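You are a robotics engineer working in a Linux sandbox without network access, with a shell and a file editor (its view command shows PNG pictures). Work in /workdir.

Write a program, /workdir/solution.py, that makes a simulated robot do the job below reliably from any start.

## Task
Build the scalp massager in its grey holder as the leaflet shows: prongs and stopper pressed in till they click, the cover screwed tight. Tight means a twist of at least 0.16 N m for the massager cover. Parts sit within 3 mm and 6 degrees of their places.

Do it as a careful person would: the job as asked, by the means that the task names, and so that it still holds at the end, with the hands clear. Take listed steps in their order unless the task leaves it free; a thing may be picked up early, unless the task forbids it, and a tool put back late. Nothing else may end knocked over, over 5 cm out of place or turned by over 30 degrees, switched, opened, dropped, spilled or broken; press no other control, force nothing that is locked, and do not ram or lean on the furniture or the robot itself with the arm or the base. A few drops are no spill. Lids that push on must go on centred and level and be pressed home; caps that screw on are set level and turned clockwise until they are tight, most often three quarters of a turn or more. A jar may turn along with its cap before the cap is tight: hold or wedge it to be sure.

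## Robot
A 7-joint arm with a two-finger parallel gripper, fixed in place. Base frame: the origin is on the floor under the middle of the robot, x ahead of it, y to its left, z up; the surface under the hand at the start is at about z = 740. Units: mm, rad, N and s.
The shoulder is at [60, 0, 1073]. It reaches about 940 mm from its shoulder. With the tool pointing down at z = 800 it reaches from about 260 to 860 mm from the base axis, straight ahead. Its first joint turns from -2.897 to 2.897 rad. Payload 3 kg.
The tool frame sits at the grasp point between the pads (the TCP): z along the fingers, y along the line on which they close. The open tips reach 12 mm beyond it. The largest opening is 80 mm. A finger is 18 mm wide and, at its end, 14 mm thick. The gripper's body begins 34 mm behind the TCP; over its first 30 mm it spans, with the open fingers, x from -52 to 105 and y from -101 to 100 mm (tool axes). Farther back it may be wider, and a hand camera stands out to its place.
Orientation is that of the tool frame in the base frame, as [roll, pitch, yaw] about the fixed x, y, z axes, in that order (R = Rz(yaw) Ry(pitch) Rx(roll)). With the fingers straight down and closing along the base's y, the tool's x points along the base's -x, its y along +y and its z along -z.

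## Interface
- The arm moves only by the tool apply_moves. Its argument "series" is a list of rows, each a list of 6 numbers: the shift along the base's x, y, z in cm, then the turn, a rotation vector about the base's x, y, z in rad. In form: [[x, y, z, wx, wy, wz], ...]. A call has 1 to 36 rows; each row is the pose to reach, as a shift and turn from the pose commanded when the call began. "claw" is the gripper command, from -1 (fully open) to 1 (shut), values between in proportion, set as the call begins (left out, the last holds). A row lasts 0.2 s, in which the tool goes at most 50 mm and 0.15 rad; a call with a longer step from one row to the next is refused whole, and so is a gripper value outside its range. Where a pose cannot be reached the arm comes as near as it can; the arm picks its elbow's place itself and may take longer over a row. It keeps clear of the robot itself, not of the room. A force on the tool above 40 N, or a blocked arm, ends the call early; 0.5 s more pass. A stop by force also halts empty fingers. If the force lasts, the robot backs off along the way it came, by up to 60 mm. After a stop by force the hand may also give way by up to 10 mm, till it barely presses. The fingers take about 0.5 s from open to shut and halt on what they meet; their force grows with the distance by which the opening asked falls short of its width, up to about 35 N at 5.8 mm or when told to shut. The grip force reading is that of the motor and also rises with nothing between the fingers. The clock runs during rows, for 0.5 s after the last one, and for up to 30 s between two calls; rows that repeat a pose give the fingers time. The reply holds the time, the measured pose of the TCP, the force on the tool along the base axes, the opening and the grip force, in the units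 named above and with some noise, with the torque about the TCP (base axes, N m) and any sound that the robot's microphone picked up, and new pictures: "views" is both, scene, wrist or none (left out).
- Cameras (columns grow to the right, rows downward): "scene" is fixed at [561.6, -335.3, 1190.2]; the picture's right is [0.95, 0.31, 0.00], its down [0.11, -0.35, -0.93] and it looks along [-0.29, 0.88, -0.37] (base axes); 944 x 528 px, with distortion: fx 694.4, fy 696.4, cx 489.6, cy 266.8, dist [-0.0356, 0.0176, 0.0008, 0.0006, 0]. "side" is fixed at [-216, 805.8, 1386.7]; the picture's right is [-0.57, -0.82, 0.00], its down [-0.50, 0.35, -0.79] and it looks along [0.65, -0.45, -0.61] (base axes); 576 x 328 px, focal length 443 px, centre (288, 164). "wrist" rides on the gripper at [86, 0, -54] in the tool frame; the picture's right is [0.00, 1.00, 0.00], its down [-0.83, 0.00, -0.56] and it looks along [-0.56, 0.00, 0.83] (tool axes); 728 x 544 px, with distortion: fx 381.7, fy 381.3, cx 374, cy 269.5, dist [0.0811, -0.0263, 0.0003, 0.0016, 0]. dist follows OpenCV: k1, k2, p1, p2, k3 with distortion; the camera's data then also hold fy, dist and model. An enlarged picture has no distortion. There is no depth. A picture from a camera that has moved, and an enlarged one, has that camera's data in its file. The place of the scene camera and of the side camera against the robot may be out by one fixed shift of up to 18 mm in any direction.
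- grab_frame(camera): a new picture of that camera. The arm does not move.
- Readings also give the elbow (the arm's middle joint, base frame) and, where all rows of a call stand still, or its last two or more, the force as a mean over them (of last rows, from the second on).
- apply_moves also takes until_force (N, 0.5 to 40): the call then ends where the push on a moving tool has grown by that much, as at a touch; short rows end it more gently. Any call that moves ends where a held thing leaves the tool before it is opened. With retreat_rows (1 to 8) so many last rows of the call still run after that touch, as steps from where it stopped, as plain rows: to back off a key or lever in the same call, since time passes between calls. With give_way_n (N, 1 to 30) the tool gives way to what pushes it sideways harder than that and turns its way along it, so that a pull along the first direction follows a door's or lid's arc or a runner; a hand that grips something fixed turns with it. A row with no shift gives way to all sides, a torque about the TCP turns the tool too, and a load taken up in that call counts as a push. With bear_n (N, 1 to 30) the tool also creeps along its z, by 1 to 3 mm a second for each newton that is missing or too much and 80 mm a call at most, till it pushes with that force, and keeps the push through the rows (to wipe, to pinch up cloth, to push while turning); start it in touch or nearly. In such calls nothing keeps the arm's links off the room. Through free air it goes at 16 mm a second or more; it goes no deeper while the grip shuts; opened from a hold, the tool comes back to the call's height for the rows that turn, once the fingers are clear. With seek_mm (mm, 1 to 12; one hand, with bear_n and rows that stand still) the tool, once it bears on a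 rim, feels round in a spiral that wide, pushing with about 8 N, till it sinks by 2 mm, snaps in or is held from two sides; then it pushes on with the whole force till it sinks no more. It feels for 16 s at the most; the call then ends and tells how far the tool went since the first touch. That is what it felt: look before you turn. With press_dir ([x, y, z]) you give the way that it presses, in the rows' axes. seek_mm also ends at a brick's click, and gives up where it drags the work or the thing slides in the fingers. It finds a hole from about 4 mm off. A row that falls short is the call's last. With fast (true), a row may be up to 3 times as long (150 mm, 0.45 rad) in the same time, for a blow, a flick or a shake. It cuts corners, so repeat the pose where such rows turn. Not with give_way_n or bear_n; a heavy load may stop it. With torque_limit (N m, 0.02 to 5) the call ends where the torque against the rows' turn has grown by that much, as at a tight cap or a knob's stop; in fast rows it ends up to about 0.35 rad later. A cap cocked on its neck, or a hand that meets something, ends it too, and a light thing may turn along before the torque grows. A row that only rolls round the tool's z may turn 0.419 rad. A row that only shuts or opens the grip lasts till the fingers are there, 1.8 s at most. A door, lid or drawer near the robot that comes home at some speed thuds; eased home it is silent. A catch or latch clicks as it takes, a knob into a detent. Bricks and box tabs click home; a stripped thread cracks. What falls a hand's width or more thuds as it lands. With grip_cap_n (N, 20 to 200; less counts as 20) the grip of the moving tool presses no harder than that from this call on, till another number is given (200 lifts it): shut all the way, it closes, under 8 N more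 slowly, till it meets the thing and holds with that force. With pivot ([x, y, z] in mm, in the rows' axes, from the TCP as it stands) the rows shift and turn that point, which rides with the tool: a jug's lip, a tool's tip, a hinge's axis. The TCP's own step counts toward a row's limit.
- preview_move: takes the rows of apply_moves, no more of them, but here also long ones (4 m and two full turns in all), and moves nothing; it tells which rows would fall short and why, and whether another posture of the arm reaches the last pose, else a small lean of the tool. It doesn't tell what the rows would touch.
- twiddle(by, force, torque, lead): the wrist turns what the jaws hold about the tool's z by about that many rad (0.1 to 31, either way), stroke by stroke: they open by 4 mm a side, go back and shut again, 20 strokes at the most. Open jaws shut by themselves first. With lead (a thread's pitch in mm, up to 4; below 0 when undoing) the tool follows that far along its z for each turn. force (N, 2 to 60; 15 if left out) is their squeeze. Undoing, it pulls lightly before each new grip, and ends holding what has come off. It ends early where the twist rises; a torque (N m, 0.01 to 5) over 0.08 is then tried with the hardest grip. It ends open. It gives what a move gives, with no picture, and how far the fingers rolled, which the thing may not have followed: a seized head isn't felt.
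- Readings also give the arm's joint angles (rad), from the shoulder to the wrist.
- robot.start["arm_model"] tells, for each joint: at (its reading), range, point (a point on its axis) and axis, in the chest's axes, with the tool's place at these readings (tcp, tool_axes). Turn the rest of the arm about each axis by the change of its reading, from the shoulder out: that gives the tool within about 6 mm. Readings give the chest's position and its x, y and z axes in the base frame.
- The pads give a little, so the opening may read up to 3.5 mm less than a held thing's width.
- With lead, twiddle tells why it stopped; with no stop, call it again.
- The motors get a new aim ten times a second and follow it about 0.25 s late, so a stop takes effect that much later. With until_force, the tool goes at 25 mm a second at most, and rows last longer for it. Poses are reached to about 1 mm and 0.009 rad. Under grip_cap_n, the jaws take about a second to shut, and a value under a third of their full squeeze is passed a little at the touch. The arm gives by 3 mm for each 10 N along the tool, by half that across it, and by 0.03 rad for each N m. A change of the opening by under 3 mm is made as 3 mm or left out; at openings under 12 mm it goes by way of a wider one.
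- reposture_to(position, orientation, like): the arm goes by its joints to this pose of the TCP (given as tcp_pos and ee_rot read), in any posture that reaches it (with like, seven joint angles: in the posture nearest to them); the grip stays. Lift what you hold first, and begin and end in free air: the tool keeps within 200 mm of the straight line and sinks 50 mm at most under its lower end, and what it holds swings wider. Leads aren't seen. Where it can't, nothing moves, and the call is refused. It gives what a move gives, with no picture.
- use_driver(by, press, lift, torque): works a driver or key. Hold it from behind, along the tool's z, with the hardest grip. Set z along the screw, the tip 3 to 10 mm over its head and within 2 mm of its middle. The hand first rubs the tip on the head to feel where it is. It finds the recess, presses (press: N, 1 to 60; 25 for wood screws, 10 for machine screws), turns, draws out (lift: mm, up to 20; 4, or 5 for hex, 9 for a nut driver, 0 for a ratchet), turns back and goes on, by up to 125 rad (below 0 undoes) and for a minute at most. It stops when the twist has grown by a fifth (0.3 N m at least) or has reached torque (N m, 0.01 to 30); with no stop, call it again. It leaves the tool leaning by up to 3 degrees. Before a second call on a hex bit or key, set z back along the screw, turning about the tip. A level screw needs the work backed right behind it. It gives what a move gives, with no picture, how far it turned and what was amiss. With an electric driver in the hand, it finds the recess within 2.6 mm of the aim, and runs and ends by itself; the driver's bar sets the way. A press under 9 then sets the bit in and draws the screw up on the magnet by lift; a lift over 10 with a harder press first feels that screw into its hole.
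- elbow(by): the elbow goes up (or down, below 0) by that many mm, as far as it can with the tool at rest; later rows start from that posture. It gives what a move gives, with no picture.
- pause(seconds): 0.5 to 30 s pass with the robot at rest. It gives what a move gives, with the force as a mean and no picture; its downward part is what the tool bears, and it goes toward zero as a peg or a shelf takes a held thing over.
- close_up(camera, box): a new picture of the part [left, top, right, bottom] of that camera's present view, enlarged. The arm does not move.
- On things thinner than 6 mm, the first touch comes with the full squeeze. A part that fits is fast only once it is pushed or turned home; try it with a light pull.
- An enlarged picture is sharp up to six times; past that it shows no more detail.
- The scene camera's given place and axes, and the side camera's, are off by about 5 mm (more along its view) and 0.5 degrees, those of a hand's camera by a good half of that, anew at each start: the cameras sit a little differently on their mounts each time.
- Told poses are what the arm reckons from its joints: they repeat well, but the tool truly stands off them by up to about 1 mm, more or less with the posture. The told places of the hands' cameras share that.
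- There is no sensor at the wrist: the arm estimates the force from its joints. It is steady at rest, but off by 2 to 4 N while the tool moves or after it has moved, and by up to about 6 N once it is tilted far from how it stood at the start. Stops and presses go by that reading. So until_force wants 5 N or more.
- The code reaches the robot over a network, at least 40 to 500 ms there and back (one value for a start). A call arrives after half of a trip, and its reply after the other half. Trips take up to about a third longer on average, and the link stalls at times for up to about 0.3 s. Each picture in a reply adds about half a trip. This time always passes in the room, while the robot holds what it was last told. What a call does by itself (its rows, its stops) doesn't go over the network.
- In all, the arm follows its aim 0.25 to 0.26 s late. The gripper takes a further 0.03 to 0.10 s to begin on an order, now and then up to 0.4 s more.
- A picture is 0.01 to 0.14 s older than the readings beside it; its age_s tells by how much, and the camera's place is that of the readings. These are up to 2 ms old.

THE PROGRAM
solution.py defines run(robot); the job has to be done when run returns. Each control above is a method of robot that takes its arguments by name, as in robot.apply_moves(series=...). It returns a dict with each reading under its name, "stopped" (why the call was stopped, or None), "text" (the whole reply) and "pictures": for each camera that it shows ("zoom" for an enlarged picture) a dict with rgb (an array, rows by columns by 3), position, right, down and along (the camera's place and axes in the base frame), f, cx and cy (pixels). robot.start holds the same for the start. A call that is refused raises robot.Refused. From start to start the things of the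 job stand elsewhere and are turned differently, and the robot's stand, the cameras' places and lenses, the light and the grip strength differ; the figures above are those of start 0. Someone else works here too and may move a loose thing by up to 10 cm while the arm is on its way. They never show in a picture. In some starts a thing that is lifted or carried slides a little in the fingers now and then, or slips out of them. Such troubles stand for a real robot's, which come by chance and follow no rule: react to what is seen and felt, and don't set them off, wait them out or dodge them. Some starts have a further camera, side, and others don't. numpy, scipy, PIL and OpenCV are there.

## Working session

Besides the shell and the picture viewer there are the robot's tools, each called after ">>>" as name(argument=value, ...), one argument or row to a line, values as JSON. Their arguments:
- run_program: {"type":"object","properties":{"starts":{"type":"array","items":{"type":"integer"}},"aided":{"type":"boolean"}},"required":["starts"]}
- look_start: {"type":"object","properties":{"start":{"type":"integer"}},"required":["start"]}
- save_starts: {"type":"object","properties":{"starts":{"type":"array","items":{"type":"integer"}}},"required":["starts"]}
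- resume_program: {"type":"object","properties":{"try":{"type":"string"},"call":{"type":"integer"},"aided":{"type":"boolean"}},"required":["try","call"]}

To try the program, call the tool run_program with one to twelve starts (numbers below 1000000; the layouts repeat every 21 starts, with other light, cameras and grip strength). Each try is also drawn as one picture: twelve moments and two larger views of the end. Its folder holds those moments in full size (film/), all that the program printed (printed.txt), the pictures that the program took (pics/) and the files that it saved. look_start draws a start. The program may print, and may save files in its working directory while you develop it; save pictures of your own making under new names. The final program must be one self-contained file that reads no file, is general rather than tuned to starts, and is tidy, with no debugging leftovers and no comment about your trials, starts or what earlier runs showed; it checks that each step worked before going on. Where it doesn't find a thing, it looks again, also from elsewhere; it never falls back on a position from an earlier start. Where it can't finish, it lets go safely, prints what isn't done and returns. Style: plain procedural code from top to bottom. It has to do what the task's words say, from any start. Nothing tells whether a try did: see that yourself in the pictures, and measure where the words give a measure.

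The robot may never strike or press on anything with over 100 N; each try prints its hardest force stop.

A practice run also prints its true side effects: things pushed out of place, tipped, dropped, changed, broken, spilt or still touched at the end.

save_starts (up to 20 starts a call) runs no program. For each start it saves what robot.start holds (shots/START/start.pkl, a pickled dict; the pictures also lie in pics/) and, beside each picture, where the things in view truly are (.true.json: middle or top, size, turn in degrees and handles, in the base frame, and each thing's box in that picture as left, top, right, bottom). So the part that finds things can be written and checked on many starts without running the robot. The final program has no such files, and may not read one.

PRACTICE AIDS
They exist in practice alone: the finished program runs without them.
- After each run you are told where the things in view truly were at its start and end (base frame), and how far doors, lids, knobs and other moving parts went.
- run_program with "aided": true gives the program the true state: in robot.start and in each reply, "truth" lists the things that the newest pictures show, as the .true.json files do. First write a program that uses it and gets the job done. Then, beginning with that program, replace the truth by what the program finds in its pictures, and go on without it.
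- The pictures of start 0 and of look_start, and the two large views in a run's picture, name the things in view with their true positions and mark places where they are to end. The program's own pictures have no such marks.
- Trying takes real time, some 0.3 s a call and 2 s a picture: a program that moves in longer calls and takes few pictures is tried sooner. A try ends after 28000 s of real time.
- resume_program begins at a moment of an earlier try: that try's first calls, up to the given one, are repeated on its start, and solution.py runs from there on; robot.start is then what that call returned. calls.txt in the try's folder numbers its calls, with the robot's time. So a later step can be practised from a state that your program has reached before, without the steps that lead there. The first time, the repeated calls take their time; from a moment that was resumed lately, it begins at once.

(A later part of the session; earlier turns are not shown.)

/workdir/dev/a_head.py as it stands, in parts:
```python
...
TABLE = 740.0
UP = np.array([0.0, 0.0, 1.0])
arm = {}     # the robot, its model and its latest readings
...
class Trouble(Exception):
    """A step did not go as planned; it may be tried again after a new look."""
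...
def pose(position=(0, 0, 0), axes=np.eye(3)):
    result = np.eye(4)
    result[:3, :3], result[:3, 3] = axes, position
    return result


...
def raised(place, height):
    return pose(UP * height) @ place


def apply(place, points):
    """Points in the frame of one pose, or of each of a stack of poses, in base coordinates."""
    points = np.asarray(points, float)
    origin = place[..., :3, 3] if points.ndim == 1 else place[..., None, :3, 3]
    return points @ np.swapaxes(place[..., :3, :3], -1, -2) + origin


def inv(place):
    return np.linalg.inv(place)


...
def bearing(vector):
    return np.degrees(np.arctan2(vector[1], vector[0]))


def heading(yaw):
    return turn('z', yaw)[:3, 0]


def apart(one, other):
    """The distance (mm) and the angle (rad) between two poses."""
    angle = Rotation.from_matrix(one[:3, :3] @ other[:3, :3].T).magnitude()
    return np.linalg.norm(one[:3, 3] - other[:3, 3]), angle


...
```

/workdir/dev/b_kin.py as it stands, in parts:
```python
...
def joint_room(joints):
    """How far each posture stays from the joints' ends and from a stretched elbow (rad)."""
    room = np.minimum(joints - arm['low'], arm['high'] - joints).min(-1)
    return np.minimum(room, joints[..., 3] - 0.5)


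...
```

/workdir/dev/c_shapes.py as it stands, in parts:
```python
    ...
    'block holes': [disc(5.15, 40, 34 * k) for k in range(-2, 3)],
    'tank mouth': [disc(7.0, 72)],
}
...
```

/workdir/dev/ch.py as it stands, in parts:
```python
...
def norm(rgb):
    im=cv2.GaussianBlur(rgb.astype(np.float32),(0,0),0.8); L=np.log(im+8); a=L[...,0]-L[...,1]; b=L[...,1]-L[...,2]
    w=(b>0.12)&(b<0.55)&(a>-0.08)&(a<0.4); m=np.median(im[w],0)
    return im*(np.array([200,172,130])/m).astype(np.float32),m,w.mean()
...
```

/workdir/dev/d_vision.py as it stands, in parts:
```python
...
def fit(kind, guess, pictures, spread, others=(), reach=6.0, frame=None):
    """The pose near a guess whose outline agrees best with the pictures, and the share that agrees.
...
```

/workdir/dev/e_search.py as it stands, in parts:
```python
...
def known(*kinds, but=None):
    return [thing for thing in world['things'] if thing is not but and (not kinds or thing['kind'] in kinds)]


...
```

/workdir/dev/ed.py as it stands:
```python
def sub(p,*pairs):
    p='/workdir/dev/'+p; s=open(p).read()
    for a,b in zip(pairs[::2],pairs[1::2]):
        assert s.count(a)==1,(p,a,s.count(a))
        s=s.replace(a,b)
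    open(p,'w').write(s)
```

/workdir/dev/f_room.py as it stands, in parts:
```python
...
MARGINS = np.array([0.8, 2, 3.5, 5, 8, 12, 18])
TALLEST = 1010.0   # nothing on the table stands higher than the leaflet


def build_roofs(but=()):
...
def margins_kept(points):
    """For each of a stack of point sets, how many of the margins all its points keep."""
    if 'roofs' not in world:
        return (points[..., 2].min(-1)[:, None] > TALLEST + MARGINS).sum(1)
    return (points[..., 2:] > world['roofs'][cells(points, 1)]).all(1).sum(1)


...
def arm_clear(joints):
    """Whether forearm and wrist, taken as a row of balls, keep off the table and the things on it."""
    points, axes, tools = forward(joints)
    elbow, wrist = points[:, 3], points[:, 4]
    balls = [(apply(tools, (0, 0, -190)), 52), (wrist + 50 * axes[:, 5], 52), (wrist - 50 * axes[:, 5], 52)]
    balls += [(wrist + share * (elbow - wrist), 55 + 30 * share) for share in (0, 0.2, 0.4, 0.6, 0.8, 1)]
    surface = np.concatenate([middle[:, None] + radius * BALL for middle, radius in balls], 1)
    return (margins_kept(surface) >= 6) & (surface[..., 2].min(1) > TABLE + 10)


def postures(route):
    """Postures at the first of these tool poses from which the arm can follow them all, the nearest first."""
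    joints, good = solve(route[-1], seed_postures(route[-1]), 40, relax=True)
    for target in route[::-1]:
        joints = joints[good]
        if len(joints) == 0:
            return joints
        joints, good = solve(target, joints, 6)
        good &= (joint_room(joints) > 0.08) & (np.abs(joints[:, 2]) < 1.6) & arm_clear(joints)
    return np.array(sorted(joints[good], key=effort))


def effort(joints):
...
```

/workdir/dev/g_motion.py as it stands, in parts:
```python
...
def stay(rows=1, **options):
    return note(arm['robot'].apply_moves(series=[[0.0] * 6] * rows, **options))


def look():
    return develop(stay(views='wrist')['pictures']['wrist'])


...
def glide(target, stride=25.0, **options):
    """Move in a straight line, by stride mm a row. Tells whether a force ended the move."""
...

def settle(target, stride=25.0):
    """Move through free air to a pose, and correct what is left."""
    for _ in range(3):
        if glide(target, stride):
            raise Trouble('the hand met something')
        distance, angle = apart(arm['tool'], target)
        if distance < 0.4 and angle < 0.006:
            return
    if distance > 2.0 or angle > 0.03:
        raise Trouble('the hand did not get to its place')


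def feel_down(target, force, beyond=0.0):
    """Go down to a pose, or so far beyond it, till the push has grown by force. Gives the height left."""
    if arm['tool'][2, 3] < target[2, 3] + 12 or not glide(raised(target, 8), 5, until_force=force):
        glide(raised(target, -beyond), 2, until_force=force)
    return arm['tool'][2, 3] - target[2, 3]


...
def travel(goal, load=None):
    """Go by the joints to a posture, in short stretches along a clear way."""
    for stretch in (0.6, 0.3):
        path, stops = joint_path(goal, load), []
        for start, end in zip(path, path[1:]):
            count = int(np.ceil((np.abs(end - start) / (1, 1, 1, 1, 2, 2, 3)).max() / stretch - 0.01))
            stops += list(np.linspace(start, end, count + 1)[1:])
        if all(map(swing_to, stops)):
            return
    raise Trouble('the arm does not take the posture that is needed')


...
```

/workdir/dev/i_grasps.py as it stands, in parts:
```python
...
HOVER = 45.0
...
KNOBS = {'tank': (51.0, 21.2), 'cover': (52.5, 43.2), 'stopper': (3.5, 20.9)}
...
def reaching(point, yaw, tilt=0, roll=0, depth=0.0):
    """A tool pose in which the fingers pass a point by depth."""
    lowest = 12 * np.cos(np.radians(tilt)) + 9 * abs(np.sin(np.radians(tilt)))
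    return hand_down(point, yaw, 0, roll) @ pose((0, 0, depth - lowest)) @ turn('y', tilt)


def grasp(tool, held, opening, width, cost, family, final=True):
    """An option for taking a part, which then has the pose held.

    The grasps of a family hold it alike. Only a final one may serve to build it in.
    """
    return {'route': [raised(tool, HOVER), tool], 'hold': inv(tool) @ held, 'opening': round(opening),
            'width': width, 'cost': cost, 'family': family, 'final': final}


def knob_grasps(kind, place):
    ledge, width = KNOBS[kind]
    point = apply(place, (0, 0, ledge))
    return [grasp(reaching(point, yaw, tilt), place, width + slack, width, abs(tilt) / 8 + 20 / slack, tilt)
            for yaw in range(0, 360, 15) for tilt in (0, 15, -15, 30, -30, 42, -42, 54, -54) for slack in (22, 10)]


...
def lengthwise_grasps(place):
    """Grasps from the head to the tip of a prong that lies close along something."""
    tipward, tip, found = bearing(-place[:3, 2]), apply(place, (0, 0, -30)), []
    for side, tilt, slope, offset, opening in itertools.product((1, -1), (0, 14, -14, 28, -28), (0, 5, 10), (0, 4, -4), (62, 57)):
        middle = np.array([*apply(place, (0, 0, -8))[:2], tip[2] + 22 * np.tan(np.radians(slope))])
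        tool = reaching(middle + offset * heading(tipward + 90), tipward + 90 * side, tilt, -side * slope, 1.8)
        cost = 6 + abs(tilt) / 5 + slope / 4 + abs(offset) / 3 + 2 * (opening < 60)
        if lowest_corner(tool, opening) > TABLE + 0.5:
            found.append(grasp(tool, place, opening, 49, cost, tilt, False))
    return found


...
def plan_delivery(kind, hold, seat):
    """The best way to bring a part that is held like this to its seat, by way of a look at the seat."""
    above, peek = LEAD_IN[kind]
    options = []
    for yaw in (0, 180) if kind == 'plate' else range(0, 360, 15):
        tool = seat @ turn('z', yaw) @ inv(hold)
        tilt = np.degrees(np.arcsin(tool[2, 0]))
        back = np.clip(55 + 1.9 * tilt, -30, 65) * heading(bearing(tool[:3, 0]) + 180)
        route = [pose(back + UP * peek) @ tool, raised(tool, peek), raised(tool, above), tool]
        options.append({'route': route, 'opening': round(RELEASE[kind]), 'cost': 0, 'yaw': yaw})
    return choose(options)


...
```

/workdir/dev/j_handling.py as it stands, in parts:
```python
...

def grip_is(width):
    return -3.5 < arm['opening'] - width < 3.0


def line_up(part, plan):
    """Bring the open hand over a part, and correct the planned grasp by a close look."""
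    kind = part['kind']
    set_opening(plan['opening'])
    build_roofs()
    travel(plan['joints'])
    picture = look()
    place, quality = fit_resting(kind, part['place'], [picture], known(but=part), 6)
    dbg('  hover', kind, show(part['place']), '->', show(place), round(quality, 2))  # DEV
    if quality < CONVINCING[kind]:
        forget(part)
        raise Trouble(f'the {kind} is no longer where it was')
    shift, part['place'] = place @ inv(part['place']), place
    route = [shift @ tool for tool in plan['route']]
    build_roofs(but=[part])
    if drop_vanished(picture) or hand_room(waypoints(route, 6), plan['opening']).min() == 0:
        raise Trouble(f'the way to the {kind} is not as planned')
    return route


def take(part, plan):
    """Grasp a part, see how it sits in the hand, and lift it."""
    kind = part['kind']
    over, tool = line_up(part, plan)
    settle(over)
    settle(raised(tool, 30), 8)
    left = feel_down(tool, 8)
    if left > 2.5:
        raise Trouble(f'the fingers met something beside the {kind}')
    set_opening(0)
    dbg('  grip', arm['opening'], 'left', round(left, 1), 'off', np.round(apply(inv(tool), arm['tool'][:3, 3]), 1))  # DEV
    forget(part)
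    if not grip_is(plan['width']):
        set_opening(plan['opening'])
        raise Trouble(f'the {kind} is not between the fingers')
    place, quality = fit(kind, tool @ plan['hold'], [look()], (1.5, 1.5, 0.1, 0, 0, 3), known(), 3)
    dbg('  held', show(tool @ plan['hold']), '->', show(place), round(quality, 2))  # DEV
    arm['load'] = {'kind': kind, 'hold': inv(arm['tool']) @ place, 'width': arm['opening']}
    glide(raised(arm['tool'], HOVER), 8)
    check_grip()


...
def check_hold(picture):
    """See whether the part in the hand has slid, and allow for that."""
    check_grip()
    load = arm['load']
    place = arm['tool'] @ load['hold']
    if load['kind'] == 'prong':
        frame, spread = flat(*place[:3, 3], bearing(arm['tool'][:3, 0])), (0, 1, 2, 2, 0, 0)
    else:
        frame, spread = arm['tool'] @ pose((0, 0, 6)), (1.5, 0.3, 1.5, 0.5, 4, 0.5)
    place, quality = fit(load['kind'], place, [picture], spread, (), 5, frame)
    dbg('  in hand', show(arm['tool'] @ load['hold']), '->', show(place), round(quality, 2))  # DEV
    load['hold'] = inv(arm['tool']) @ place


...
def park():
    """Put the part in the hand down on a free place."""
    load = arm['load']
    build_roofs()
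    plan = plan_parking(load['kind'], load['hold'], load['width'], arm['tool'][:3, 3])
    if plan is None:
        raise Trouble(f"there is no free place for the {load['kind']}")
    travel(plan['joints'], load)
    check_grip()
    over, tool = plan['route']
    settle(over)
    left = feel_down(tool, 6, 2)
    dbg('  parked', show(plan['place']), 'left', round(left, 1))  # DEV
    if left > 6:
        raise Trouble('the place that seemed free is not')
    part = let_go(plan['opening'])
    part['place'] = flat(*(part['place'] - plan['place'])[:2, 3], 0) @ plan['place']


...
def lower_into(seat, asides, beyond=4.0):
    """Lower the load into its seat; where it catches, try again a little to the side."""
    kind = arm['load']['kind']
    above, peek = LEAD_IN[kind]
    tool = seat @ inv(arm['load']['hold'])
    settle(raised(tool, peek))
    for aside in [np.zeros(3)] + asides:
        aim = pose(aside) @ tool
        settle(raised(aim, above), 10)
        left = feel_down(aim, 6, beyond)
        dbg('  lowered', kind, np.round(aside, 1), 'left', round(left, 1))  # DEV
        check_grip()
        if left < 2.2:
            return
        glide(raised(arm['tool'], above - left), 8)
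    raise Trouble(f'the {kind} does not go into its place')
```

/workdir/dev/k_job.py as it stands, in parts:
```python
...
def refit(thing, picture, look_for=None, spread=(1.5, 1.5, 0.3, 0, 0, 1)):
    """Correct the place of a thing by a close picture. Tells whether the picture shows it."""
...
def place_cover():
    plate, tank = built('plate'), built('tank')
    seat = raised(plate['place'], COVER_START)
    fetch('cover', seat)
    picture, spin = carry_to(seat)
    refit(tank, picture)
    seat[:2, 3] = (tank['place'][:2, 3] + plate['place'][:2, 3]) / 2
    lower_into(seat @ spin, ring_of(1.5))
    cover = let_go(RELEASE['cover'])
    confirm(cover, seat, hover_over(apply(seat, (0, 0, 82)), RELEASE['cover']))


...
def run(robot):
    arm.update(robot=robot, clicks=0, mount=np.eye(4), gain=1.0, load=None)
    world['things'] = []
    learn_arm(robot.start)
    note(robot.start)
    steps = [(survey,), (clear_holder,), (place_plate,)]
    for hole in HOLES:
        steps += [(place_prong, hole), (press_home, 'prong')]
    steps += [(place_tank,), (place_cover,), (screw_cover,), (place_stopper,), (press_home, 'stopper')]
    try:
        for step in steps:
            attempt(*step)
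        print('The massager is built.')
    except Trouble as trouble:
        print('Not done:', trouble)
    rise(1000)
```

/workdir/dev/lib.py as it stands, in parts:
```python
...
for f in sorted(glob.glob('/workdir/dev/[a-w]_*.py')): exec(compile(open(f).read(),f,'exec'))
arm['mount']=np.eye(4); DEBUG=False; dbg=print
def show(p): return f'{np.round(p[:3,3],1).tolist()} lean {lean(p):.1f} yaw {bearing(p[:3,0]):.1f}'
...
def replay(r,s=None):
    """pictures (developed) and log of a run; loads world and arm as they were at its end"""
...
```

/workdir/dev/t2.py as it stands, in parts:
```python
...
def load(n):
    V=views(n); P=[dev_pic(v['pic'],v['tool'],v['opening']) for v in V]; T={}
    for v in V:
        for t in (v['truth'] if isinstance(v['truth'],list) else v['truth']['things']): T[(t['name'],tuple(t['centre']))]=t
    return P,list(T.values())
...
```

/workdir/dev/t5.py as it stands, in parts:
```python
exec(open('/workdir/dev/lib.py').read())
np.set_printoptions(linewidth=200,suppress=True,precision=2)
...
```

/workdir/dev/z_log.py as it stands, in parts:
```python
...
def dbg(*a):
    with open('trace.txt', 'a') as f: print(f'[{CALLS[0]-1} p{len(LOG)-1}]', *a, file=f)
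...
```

View /tmp/o.png

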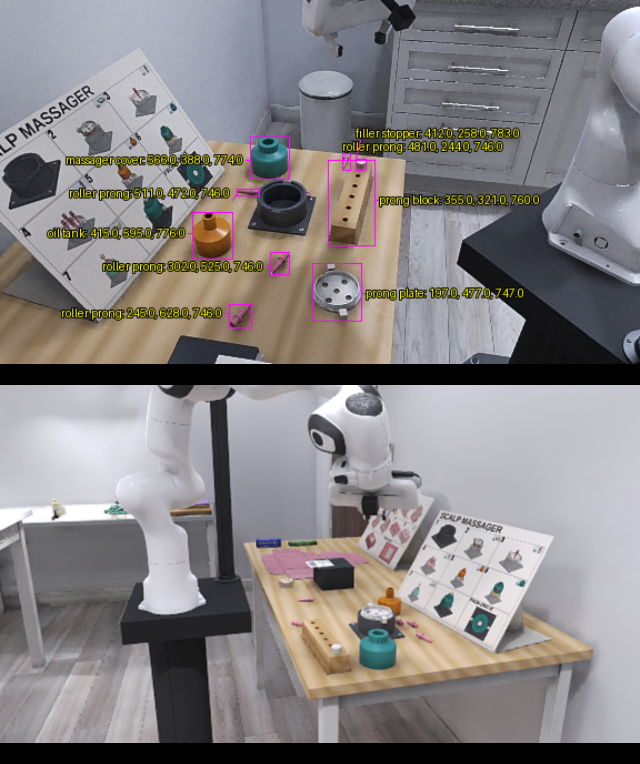

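```bash
cd /workdir; python3 - <<'E'
import cv2,numpy as np,glob
ims=[]
for n in range(20):
    f=sorted(glob.glob(f'/workdir/runs/01[2-4]_start{n}/film/00*.png'))
    im=cv2.resize(cv2.imread(f[-1]),(320,200)); cv2.putText(im,str(n),(5,20),0,.7,(0,0,255),2); ims.append(im)
cv2.imwrite('/tmp/o.png',np.vstack([np.hstack(ims[k:k+4]) for k in range(0,20,4)]))
E
```

```text
(no output)
```

View /tmp/o.png

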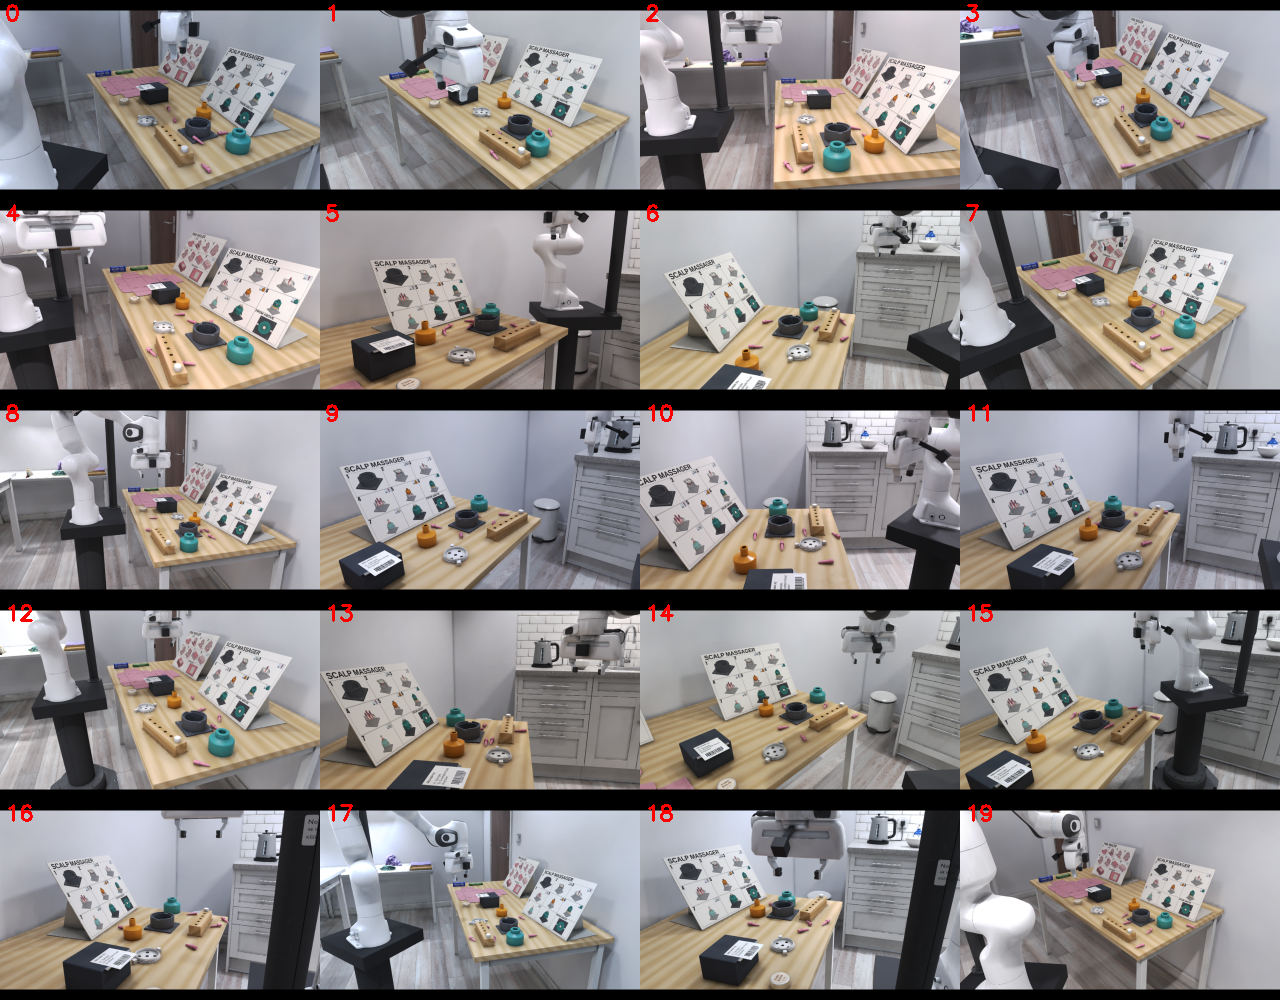

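```bash
cd /workdir; cat > /tmp/a.py <<'E'
import cv2,numpy as np,pickle
ims=[]
for n in (2,5,12,15):
    p=pickle.load(open(f'/workdir/shots/{n}/start.pkl','rb'))['pictures']['scene']; im=np.ascontiguousarray(p['rgb'][...,::-1])
    K=np.array([[p['f'],0,p['cx']],[0,p.get('fy',p['f']),p['cy']],[0,0,1]]); im=cv2.undistort(im,K,np.array(p.get('dist',[0.]*5)))
    def pr(X):
        d=np.array(X)-p['position']; z=d@p['along']; return int(d@p['right']/z*K[0,0]+p['cx']),int(d@p['down']/z*K[1,1]+p['cy'])
    for x in (-200,-150,-100,-50):
        for y in (50,100,150,200): cv2.circle(im,pr((x,y,740)),2,(0,255,255) if (x,y)!=(-150,100) else (0,0,255),-1)
    cv2.line(im,pr((-150,100,740)),pr((-150,100,1400)),(0,0,255),1); cv2.line(im,pr((-100,150,740)),pr((-100,150,1400)),(0,255,0),1)
    ims.append(cv2.resize(im,(760,int(760*im.shape[0]/im.shape[1]))))
h=max(i.shape[0] for i in ims); ims=[np.pad(i,((0,h-i.shape[0]),(0,0),(0,0))) for i in ims]
cv2.imwrite('/tmp/o.png',np.vstack([np.hstack(ims[:2]),np.hstack(ims[2:])]))
E
python3 /tmp/a.py
```

```text
(no output)
```

View /tmp/o.png

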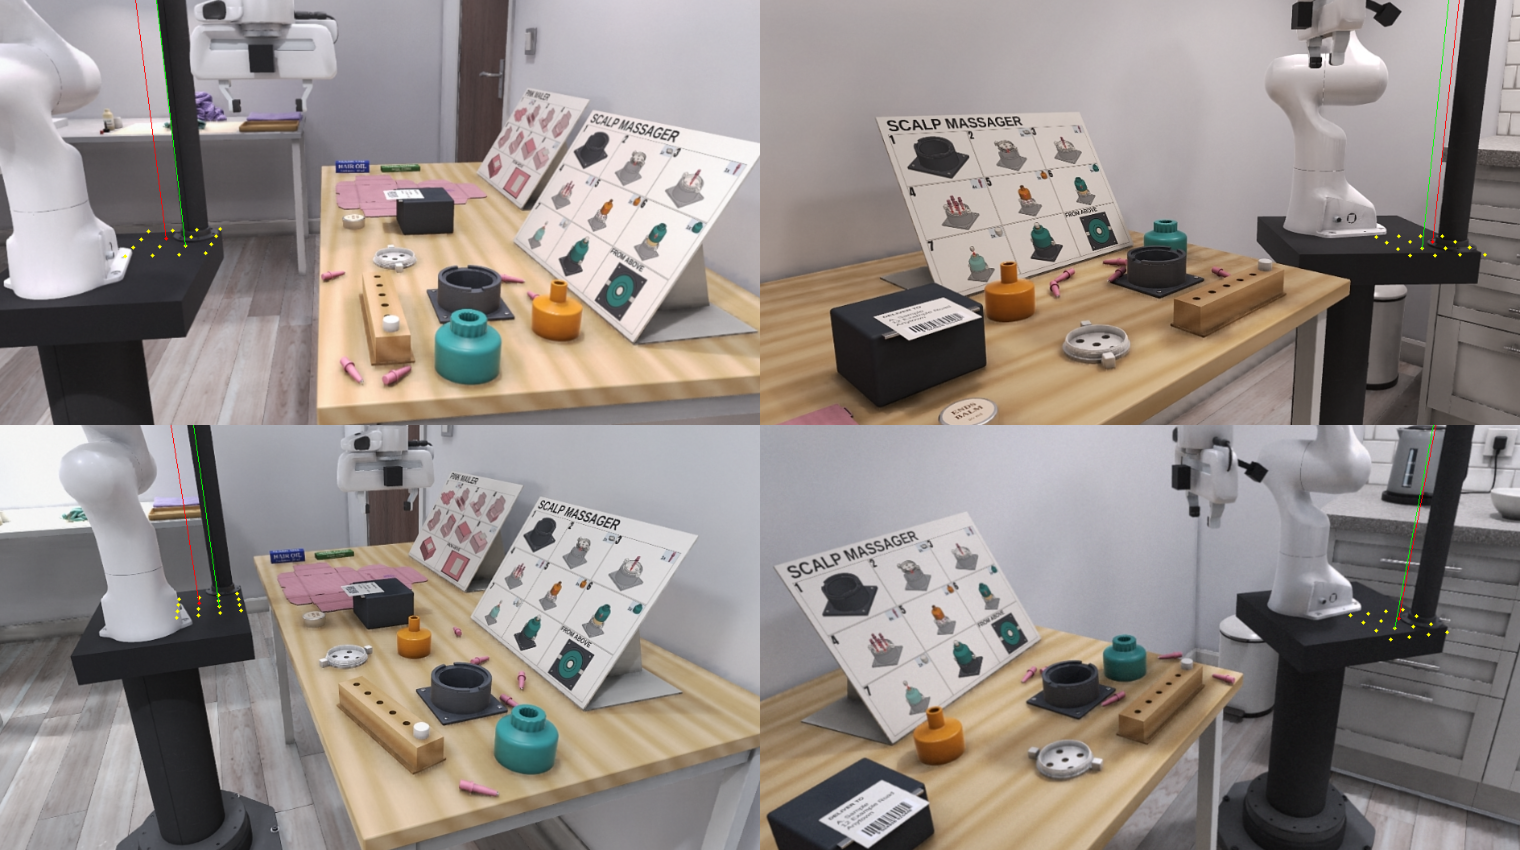

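```bash
cd /workdir
python3 - <<'E'
exec(open('/workdir/dev/ed.py').read())
sub('f_room.py',
"""TALLEST = 1010.0   # nothing on the table stands higher than the leaflet
""","""TALLEST = 1010.0     # nothing on the table stands higher than the leaflet
MAST = (-160, 160)   # the post on the robot's own stand
""",
'''    """Whether forearm and wrist, taken as a row of balls, keep off the table and the things on it."""''',
'''    """Whether the arm, taken as a row of balls, keeps off the mast, the table and the things on it."""''',
"""    return (margins_kept(surface) >= 6) & (surface[..., 2].min(1) > TABLE + 10)""",
"""    off_mast = np.linalg.norm(points[:, 2:, :2] - MAST, axis=2).min(1) > 135
    return (margins_kept(surface) >= 6) & (surface[..., 2].min(1) > TABLE + 10) & off_mast""",
"""        good &= (joint_room(joints) > 0.08) & (np.abs(joints[:, 2]) < 1.6) & arm_clear(joints)
""","""        good &= (joint_room(joints) > 0.08) & (np.abs(joints[:, 2]) < 1.6) & arm_clear(joints)
    for refused in arm['refused']:
        good &= np.abs(joints - refused).max(1) > 0.25
""")
sub('g_motion.py',"""            return
    raise Trouble('the arm does not take""","""            return
    arm['refused'].append(goal)
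    raise Trouble('the arm does not take""",
'''def settle(target, stride=25.0):
    """Move through free air to a pose, and correct what is left."""
    for _ in range(3):
        if glide(target, stride):
            raise Trouble('the hand met something')
        distance, angle = apart(arm['tool'], target)
        if distance < 0.4 and angle < 0.006:
''','''def settle(target, stride=25.0, within=0.45):
    """Move through free air to a pose, and correct what is left."""
    for _ in range(3):
        if glide(target, stride):
            raise Trouble('the hand was stopped on its way')
        distance, angle = apart(arm['tool'], target)
        if distance < within and angle < within / 70:
''')
sub('i_grasps.py',
'''def grasp(tool, held''','''def viewpoint(tool, height):
    """A pose above this one and drawn back, so that the camera looks down on what lies under it."""
    tilt = np.degrees(np.arcsin(tool[2, 0]))
    back = np.clip(55 + 1.9 * tilt, -30, 65) * heading(bearing(tool[:3, 0]) + 180)
    return pose(back + UP * height) @ tool


def grasp(tool, held''',
"""    return [grasp(reaching(point, yaw, tilt), place, width + slack, width, abs(tilt) / 8 + 20 / slack, tilt)
            for yaw in range(0, 360, 15) for tilt in (0, 15, -15, 30, -30, 42, -42, 54, -54) for slack in (22, 10)]
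""","""    found = [grasp(reaching(point, yaw, tilt), place, width + slack, width, abs(tilt) / 8 + 20 / slack, tilt)
             for yaw in range(0, 360, 15) for tilt in (0, 15, -15, 30, -30, 42, -42, 54, -54) for slack in (22, 10)]
    for option in found:
        option['route'].insert(0, viewpoint(option['route'][-1], HOVER))
    return found
""",
"""        tilt = np.degrees(np.arcsin(tool[2, 0]))
        back = np.clip(55 + 1.9 * tilt, -30, 65) * heading(bearing(tool[:3, 0]) + 180)
        route = [pose(back + UP * peek) @ tool, raised""","""        route = [viewpoint(tool, peek), raised""",
"(0, 14, -14, 28, -28), (0, 5, 10)","(0,), (0, 5, 10)")
sub('j_handling.py',
"""    over, tool = line_up(part, plan)
    settle(over)
    settle(raised(tool, 30), 8)
""","""    *_, over, tool = line_up(part, plan)
    settle(over, within=2)
    settle(raised(tool, 26), 8)
""",
"""    place, quality = fit(kind, tool @ plan['hold'], [look()], (1.5, 1.5, 0.1, 0, 0, 3), known(), 3)
    dbg('  held', show(tool @ plan['hold']), '->', show(place), round(quality, 2))  # DEV
    arm['load'] = {'kind': kind, 'hold': inv(arm['tool']) @ place, 'width': arm['opening']}
""","""    place = tool @ plan['hold']
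    if kind in KNOBS:
        place = arm['tool'] @ pose((0, -apply(inv(arm['tool']), place[:3, 3])[1], 0)) @ inv(arm['tool']) @ place
    else:
        place, quality = fit(kind, place, [look()], (1.5, 1.5, 0.1, 0, 0, 3), known(), 3)
        dbg('  held', show(tool @ plan['hold']), '->', show(place), round(quality, 2))  # DEV
    arm['load'] = {'kind': kind, 'hold': inv(arm['tool']) @ place, 'width': arm['opening']}
""",
"""    place = arm['tool'] @ load['hold']
    if load""","""    place = arm['tool'] @ load['hold']
    if load['kind'] in KNOBS:
        return
    if load""",
"""    settle(over)
    left = feel_down(tool, 6, 2)""","""    left = feel_down(tool, 6, 2)""",
"""    over, tool = plan['route']
""","""    tool = plan['route'][-1]
""",
"""    stay()
    picture = look()
    check_hold""","""    picture = look()
    check_hold""",
"""    settle(raised(tool, peek))
""","""    settle(raised(tool, peek), within=2)
""",
"        if left < 2.2:\n","        if left < CAUGHT[kind]:\n",
"""def grip_is(width):""","""# A part that stops higher than this above its seat has caught on something.
CAUGHT = {'plate': 2.5, 'prong': 3.0, 'tank': 4.0, 'cover': 3.0, 'stopper': 4.0}


def grip_is(width):""")
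sub('k_job.py',"gain=1.0, load=None)","gain=1.0, load=None, refused=[])",
"""    refit(tank, picture)
    seat, clicks""","""    refit(tank, picture, 'tank mouth')
    seat, clicks""")
sub('lib.py',"DEBUG=False;","DEBUG=False; arm['refused']=[];")
E
cat > /tmp/a.py <<'E'
exec(open('/workdir/dev/lib.py').read())
P=replay(21,7)
for i in (78,82):
    p=P[i]; T=p['log']['things']; t=[t for t in T if t['kind']=='tank'][0]
    for k in ('tank mouth','cover'):
        t=[t for t in T if t['kind']==k.split()[0]][0]
        pl,q=fit(k,t['place'],[p],(1.5,1.5,.3,0,0,0),[o for o in T if o is not t],4); print(k,show(t['place']),show(pl),q)
E
python3 /tmp/a.py; dev/mk.sh
```

```text
tank mouth [379.9, 509.8, 788.6] lean 0.0 yaw 30.4 [379.9, 509.4, 788.2] lean 0.0 yaw 30.4 1.0
cover [379.4, 510.1, 788.8] lean 0.0 yaw -44.5 [379.4, 509.7, 789.2] lean 0.0 yaw -44.5 0.9669421487603306
tank mouth [379.9, 509.8, 788.6] lean 0.0 yaw 30.4 [380.5, 508.9, 788.0] lean 0.0 yaw 30.4 1.0
cover [379.4, 510.1, 788.8] lean 0.0 yaw -44.5 [380.1, 509.2, 789.2] lean 0.0 yaw -44.5 0.9833333333333333
```

>>> run_program(
  starts=[2,8,3,4,10,11],
)

```text
start 2: the program ran to its end; ended at 715 s after 410 calls; force stops 1, the hardest at 40 N; side effects: none; picture: runs/025_start2/film.png
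truly, at the start (base frame, mm): prong plate middle [31.0, 570.0, 747.0], turned 2.0 degrees; oil tank middle [321.0, 763.0, 776.0], turned -161.0 degrees; roller prong middle [414.0, 528.0, 746.0], turned 68.0 degrees; roller prong middle [224.0, 767.0, 746.0], turned 118.0 degrees; roller prong middle [95.0, 456.0, 746.0], turned -168.0 degrees; roller prong middle [402.0, 473.0, 746.0], turned -39.0 degrees; roller prong middle [152.0, 753.0, 746.0], turned 9.0 degrees; massager cover middle [398.0, 616.0, 774.0], turned 9.0 degrees; filler stopper middle [364.0, 525.0, 783.0], turned -179.0 degrees; prong block middle [279.0, 523.0, 760.0], turned 1.0 degrees
truly, at the end (base frame, mm): prong plate middle [230.0, 660.0, 791.0], turned 1.0 degrees; oil tank middle [230.0, 661.0, 825.0], turned 124.0 degrees; roller prong middle [246.0, 644.0, 781.0], turned -17.0 degrees; roller prong middle [246.0, 677.0, 781.0], turned -135.0 degrees; roller prong middle [230.0, 660.0, 781.0], turned -125.0 degrees; roller prong middle [214.0, 644.0, 781.0], turned -138.0 degrees; roller prong middle [213.0, 676.0, 781.0], turned -62.0 degrees; massager cover middle [230.0, 660.0, 823.0], turned 25.0 degrees; filler stopper middle [230.0, 661.0, 864.0], turned -160.0 degrees; prong block middle [279.0, 522.0, 760.0], turned 0.0 degrees; massager leaflet middle [160.0, 931.0, 873.0], turned 4.0 degrees; address label middle [-175.0, 613.0, 815.0], turned 0.0 degrees
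truly, parts that move: pink mailer right inner wall turns from 90 (shut) to 0 (open) degrees: 0 at the start, 0 to 0 on the way, 0 at the end; pink mailer right wall top turns from 90 (shut) to 0 (open) degrees: 0 at the start, 0 to 0 on the way, 0 at the end
the prong is no longer where it was; trying again
The massager is built.
cpu 59 65 pics 409 calls 6 clicks

start 8: the program ran to its end; ended at 369 s after 222 calls; force stops 0; side effects: none; picture: runs/025_start8/film.png
truly, at the start (base frame, mm): prong plate middle [133.0, 537.0, 747.0], turned 4.0 degrees; oil tank middle [265.0, 594.0, 776.0], turned -103.0 degrees; roller prong middle [461.0, 606.0, 746.0], turned 90.0 degrees; roller prong middle [120.0, 385.0, 746.0], turned -49.0 degrees; roller prong middle [301.0, 330.0, 746.0], turned -6.0 degrees; roller prong middle [372.0, 614.0, 746.0], turned 122.0 degrees; roller prong middle [366.0, 590.0, 746.0], turned 62.0 degrees; massager cover middle [535.0, 455.0, 774.0], turned -71.0 degrees; filler stopper middle [547.0, 355.0, 783.0], turned -176.0 degrees; prong block middle [462.0, 350.0, 760.0], turned 4.0 degrees; address label middle [-25.0, 463.0, 815.0], turned 0.0 degrees; balm tin middle [-45.0, 355.0, 750.0], turned 0.0 degrees; label feeder middle [-25.0, 506.0, 777.0], turned 0.0 degrees
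truly, at the end (base frame, mm): prong plate middle [381.0, 511.0, 791.0], turned 0.0 degrees; oil tank middle [265.0, 594.0, 776.0], turned -103.0 degrees; roller prong middle [365.0, 527.0, 781.0], turned -44.0 degrees; roller prong middle [381.0, 511.0, 781.0], turned -42.0 degrees; roller prong middle [397.0, 527.0, 781.0], turned -178.0 degrees; roller prong middle [372.0, 614.0, 746.0], turned 122.0 degrees; roller prong middle [366.0, 590.0, 746.0], turned 62.0 degrees; massager cover middle [535.0, 455.0, 774.0], turned -71.0 degrees; filler stopper middle [547.0, 355.0, 783.0], turned -176.0 degrees; prong block middle [462.0, 350.0, 760.0], turned 4.0 degrees; massager leaflet middle [350.0, 787.0, 873.0], turned 9.0 degrees; address label middle [-25.0, 463.0, 815.0], turned 0.0 degrees
truly, parts that move: pink mailer right inner wall turns from 90 (shut) to 0 (open) degrees: 0 at the start, 0 to 0 on the way, 0 at the end; pink mailer right wall top turns from 90 (shut) to 0 (open) degrees: 0 at the start, 0 to 0 on the way, 0 at the end; pink mailer right outer wall turns from 90 (shut) to 0 (open) degrees: -0 at the start, -0 to -0 on the way, -0 at the end; pink mailer right front ear turns from 90 (shut) to 0 (open) degrees: -0 at the start, -0 to -0 on the way, -0 at the end
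the arm was stopped on its way: the held thing left the tool; trying again
the prong cannot be taken where it lies; trying again
the prong cannot be taken where it lies; trying again
the prong cannot be taken where it lies; trying again
the prong cannot be taken where it lies; trying again
the prong cannot be taken where it lies; trying again
the prong cannot be taken where it lies
Not done: place prong failed
cpu 50 43 pics 223 calls 3 clicks

start 3: the program ran to its end; ended at 796 s after 502 calls; force stops 0; side effects: none; picture: runs/025_start3/film.png
truly, at the start (base frame, mm): prong plate middle [106.0, 657.0, 747.0], turned -80.0 degrees; oil tank middle [300.0, 718.0, 776.0], turned -150.0 degrees; roller prong middle [582.0, 523.0, 746.0], turned 106.0 degrees; roller prong middle [231.0, 623.0, 746.0], turned -137.0 degrees; roller prong middle [502.0, 583.0, 746.0], turned 16.0 degrees; roller prong middle [472.0, 600.0, 746.0], turned 67.0 degrees; roller prong middle [367.0, 296.0, 746.0], turned -29.0 degrees; massager cover middle [431.0, 496.0, 774.0], turned 152.0 degrees; filler stopper middle [385.0, 383.0, 783.0], turned 133.0 degrees; prong block middle [326.0, 445.0, 760.0], turned -47.0 degrees
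truly, at the end (base frame, mm): prong plate middle [346.0, 587.0, 791.0], turned -44.0 degrees; oil tank middle [346.0, 588.0, 825.0], turned -144.0 degrees; roller prong middle [347.0, 564.0, 781.0], turned 107.0 degrees; roller prong middle [323.0, 586.0, 781.0], turned -21.0 degrees; roller prong middle [369.0, 588.0, 781.0], turned -30.0 degrees; roller prong middle [346.0, 610.0, 781.0], turned -131.0 degrees; roller prong middle [346.0, 587.0, 781.0], turned -25.0 degrees; massager cover middle [346.0, 587.0, 823.0], turned 172.0 degrees; filler stopper middle [346.0, 588.0, 864.0], turned 143.0 degrees; prong block middle [326.0, 446.0, 760.0], turned -46.0 degrees; massager leaflet middle [452.0, 863.0, 873.0], turned -46.0 degrees; address label middle [27.0, 840.0, 815.0], turned -45.0 degrees
truly, parts that move: pink mailer right inner wall turns from 90 (shut) to 0 (open) degrees: 0 at the start, 0 to 0 on the way, 0 at the end; pink mailer right wall top turns from 90 (shut) to 0 (open) degrees: 0 at the start, 0 to 0 on the way, 0 at the end; pink mailer right outer wall turns from 90 (shut) to 0 (open) degrees: -0 at the start, -0 to -0 on the way, -0 at the end; pink mailer right front ear turns from 90 (shut) to 0 (open) degrees: -0 at the start, -0 to -0 on the way, -0 at the end
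the arm was stopped on its way: the held thing left the tool; trying again
the tank has slipped out of the fingers; trying again
the tank is no longer where it was; trying again
the way to the tank is not as planned; trying again
The massager is built.
cpu 77 75 pics 503 calls 6 clicks

start 4: the program ran to its end; ended at 709 s after 314 calls; force stops 0; side effects: none; picture: runs/025_start4/film.png
truly, at the start (base frame, mm): prong plate middle [302.0, 546.0, 747.0], turned -156.0 degrees; oil tank middle [144.0, 701.0, 776.0], turned -91.0 degrees; roller prong middle [445.0, 451.0, 746.0], turned -74.0 degrees; roller prong middle [538.0, 535.0, 746.0], turned 133.0 degrees; roller prong middle [297.0, 670.0, 746.0], turned 138.0 degrees; roller prong middle [219.0, 652.0, 746.0], turned -47.0 degrees; roller prong middle [337.0, 735.0, 746.0], turned -115.0 degrees; massager cover middle [562.0, 708.0, 774.0], turned 92.0 degrees; filler stopper middle [591.0, 478.0, 783.0], turned 173.0 degrees; prong block middle [506.0, 488.0, 760.0], turned -7.0 degrees
truly, at the end (base frame, mm): prong plate middle [302.0, 546.0, 747.0], turned -156.0 degrees; oil tank middle [144.0, 701.0, 776.0], turned -91.0 degrees; roller prong middle [445.0, 451.0, 746.0], turned -74.0 degrees; roller prong middle [538.0, 535.0, 746.0], turned 133.0 degrees; roller prong middle [297.0, 670.0, 746.0], turned 138.0 degrees; roller prong middle [219.0, 652.0, 746.0], turned -47.0 degrees; roller prong middle [337.0, 735.0, 746.0], turned -115.0 degrees; massager cover middle [562.0, 708.0, 774.0], turned 92.0 degrees; filler stopper middle [591.0, 478.0, 783.0], turned 173.0 degrees; prong block middle [506.0, 488.0, 760.0], turned -7.0 degrees
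not to be seen: tank; trying again
not to be seen: tank; trying again
not to be seen: tank; trying again
not to be seen: tank; trying again
not to be seen: tank; trying again
there is no clear way for the arm
Not done: survey failed
cpu 220 109 pics 315 calls 0 clicks

start 10: the program ran to its end; ended at 847 s after 414 calls; force stops 0; side effects: none; picture: runs/025_start10/film.png
truly, at the start (base frame, mm): prong plate middle [291.0, 554.0, 747.0], turned 53.0 degrees; oil tank middle [346.0, 784.0, 776.0], turned -61.0 degrees; roller prong middle [267.0, 438.0, 746.0], turned -82.0 degrees; roller prong middle [187.0, 600.0, 746.0], turned -20.0 degrees; roller prong middle [480.0, 654.0, 746.0], turned 78.0 degrees; roller prong middle [354.0, 632.0, 746.0], turned 75.0 degrees; roller prong middle [366.0, 504.0, 746.0], turned -154.0 degrees; massager cover middle [582.0, 453.0, 774.0], turned -125.0 degrees; filler stopper middle [453.0, 346.0, 783.0], turned 135.0 degrees; prong block middle [392.0, 407.0, 760.0], turned -45.0 degrees; balm tin middle [42.0, 742.0, 750.0], turned -45.0 degrees; address label middle [133.0, 805.0, 815.0], turned -45.0 degrees
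truly, at the end (base frame, mm): prong plate middle [453.0, 551.0, 791.0], turned -44.0 degrees; oil tank middle [454.0, 551.0, 825.0], turned 150.0 degrees; roller prong middle [453.0, 551.0, 781.0], turned -89.0 degrees; roller prong middle [476.0, 552.0, 781.0], turned -110.0 degrees; roller prong middle [453.0, 574.0, 781.0], turned -104.0 degrees; roller prong middle [454.0, 528.0, 781.0], turned -69.0 degrees; roller prong middle [430.0, 551.0, 781.0], turned 171.0 degrees; massager cover middle [453.0, 551.0, 823.0], turned -112.0 degrees; filler stopper middle [454.0, 551.0, 864.0], turned 121.0 degrees; prong block middle [392.0, 406.0, 760.0], turned -45.0 degrees; massager leaflet middle [641.0, 781.0, 873.0], turned -58.0 degrees; address label middle [133.0, 805.0, 815.0], turned -45.0 degrees
truly, parts that move: pink mailer right inner wall turns from 90 (shut) to 0 (open) degrees: 0 at the start, 0 to 0 on the way, 0 at the end; pink mailer right wall top turns from 90 (shut) to 0 (open) degrees: 0 at the start, 0 to 0 on the way, 0 at the end; pink mailer right front ear turns from 90 (shut) to 0 (open) degrees: -0 at the start, -0 to -0 on the way, -0 at the end; pink mailer right outer wall turns from 90 (shut) to 0 (open) degrees: -0 at the start, -0 to -0 on the way, -0 at the end; pink mailer right back ear turns from 90 (shut) to 0 (open) degrees: 0 at the start, 0 to 0 on the way, 0 at the end
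there is no clear way for the arm; trying again
The massager is built.
cpu 70 67 pics 415 calls 6 clicks

start 11: the program ran to its end; ended at 798 s after 390 calls; force stops 0; side effects: none; picture: runs/025_start11/film.png
truly, at the start (base frame, mm): prong plate middle [544.0, 197.0, 747.0], turned 81.0 degrees; oil tank middle [742.0, 108.0, 776.0], turned 134.0 degrees; roller prong middle [768.0, 25.0, 750.0], turned 13.0 degrees; roller prong middle [665.0, -169.0, 746.0], turned -2.0 degrees; roller prong middle [555.0, -230.0, 746.0], turned -61.0 degrees; roller prong middle [831.0, -37.0, 746.0], turned 5.0 degrees; roller prong middle [530.0, 73.0, 746.0], turned 176.0 degrees; massager cover middle [782.0, -171.0, 774.0], turned 46.0 degrees; filler stopper middle [565.0, -175.0, 783.0], turned 90.0 degrees; prong block middle [565.0, -90.0, 760.0], turned -90.0 degrees
truly, at the end (base frame, mm): prong plate middle [710.0, -31.0, 791.0], turned 92.0 degrees; oil tank middle [710.0, -31.0, 825.0], turned 120.0 degrees; roller prong middle [726.0, -14.0, 781.0], turned -119.0 degrees; roller prong middle [694.0, -47.0, 781.0], turned -139.0 degrees; roller prong middle [727.0, -47.0, 781.0], turned 157.0 degrees; roller prong middle [710.0, -31.0, 781.0], turned -113.0 degrees; massager cover middle [710.0, -31.0, 823.0], turned 0.0 degrees; filler stopper middle [710.0, -31.0, 864.0], turned 90.0 degrees; prong block middle [565.0, -90.0, 760.0], turned -90.0 degrees; massager leaflet middle [989.0, 80.0, 873.0], turned -94.0 degrees; address label middle [663.0, 375.0, 815.0], turned -90.0 degrees
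truly, parts that move: pink mailer right inner wall turns from 90 (shut) to 0 (open) degrees: 0 at the start, 0 to 0 on the way, 0 at the end; pink mailer right wall top turns from 90 (shut) to 0 (open) degrees: 0 at the start, 0 to 0 on the way, 0 at the end; pink mailer right outer wall turns from 90 (shut) to 0 (open) degrees: -0 at the start, -0 to -0 on the way, -0 at the end; pink mailer right back ear turns from 90 (shut) to 0 (open) degrees: 0 at the start, 0 to 0 on the way, 0 at the end; pink mailer right front ear turns from 90 (shut) to 0 (open) degrees: -0 at the start, -0 to -0 on the way, -0 at the end
The massager is built.
cpu 57 63 pics 391 calls 6 clicks
```

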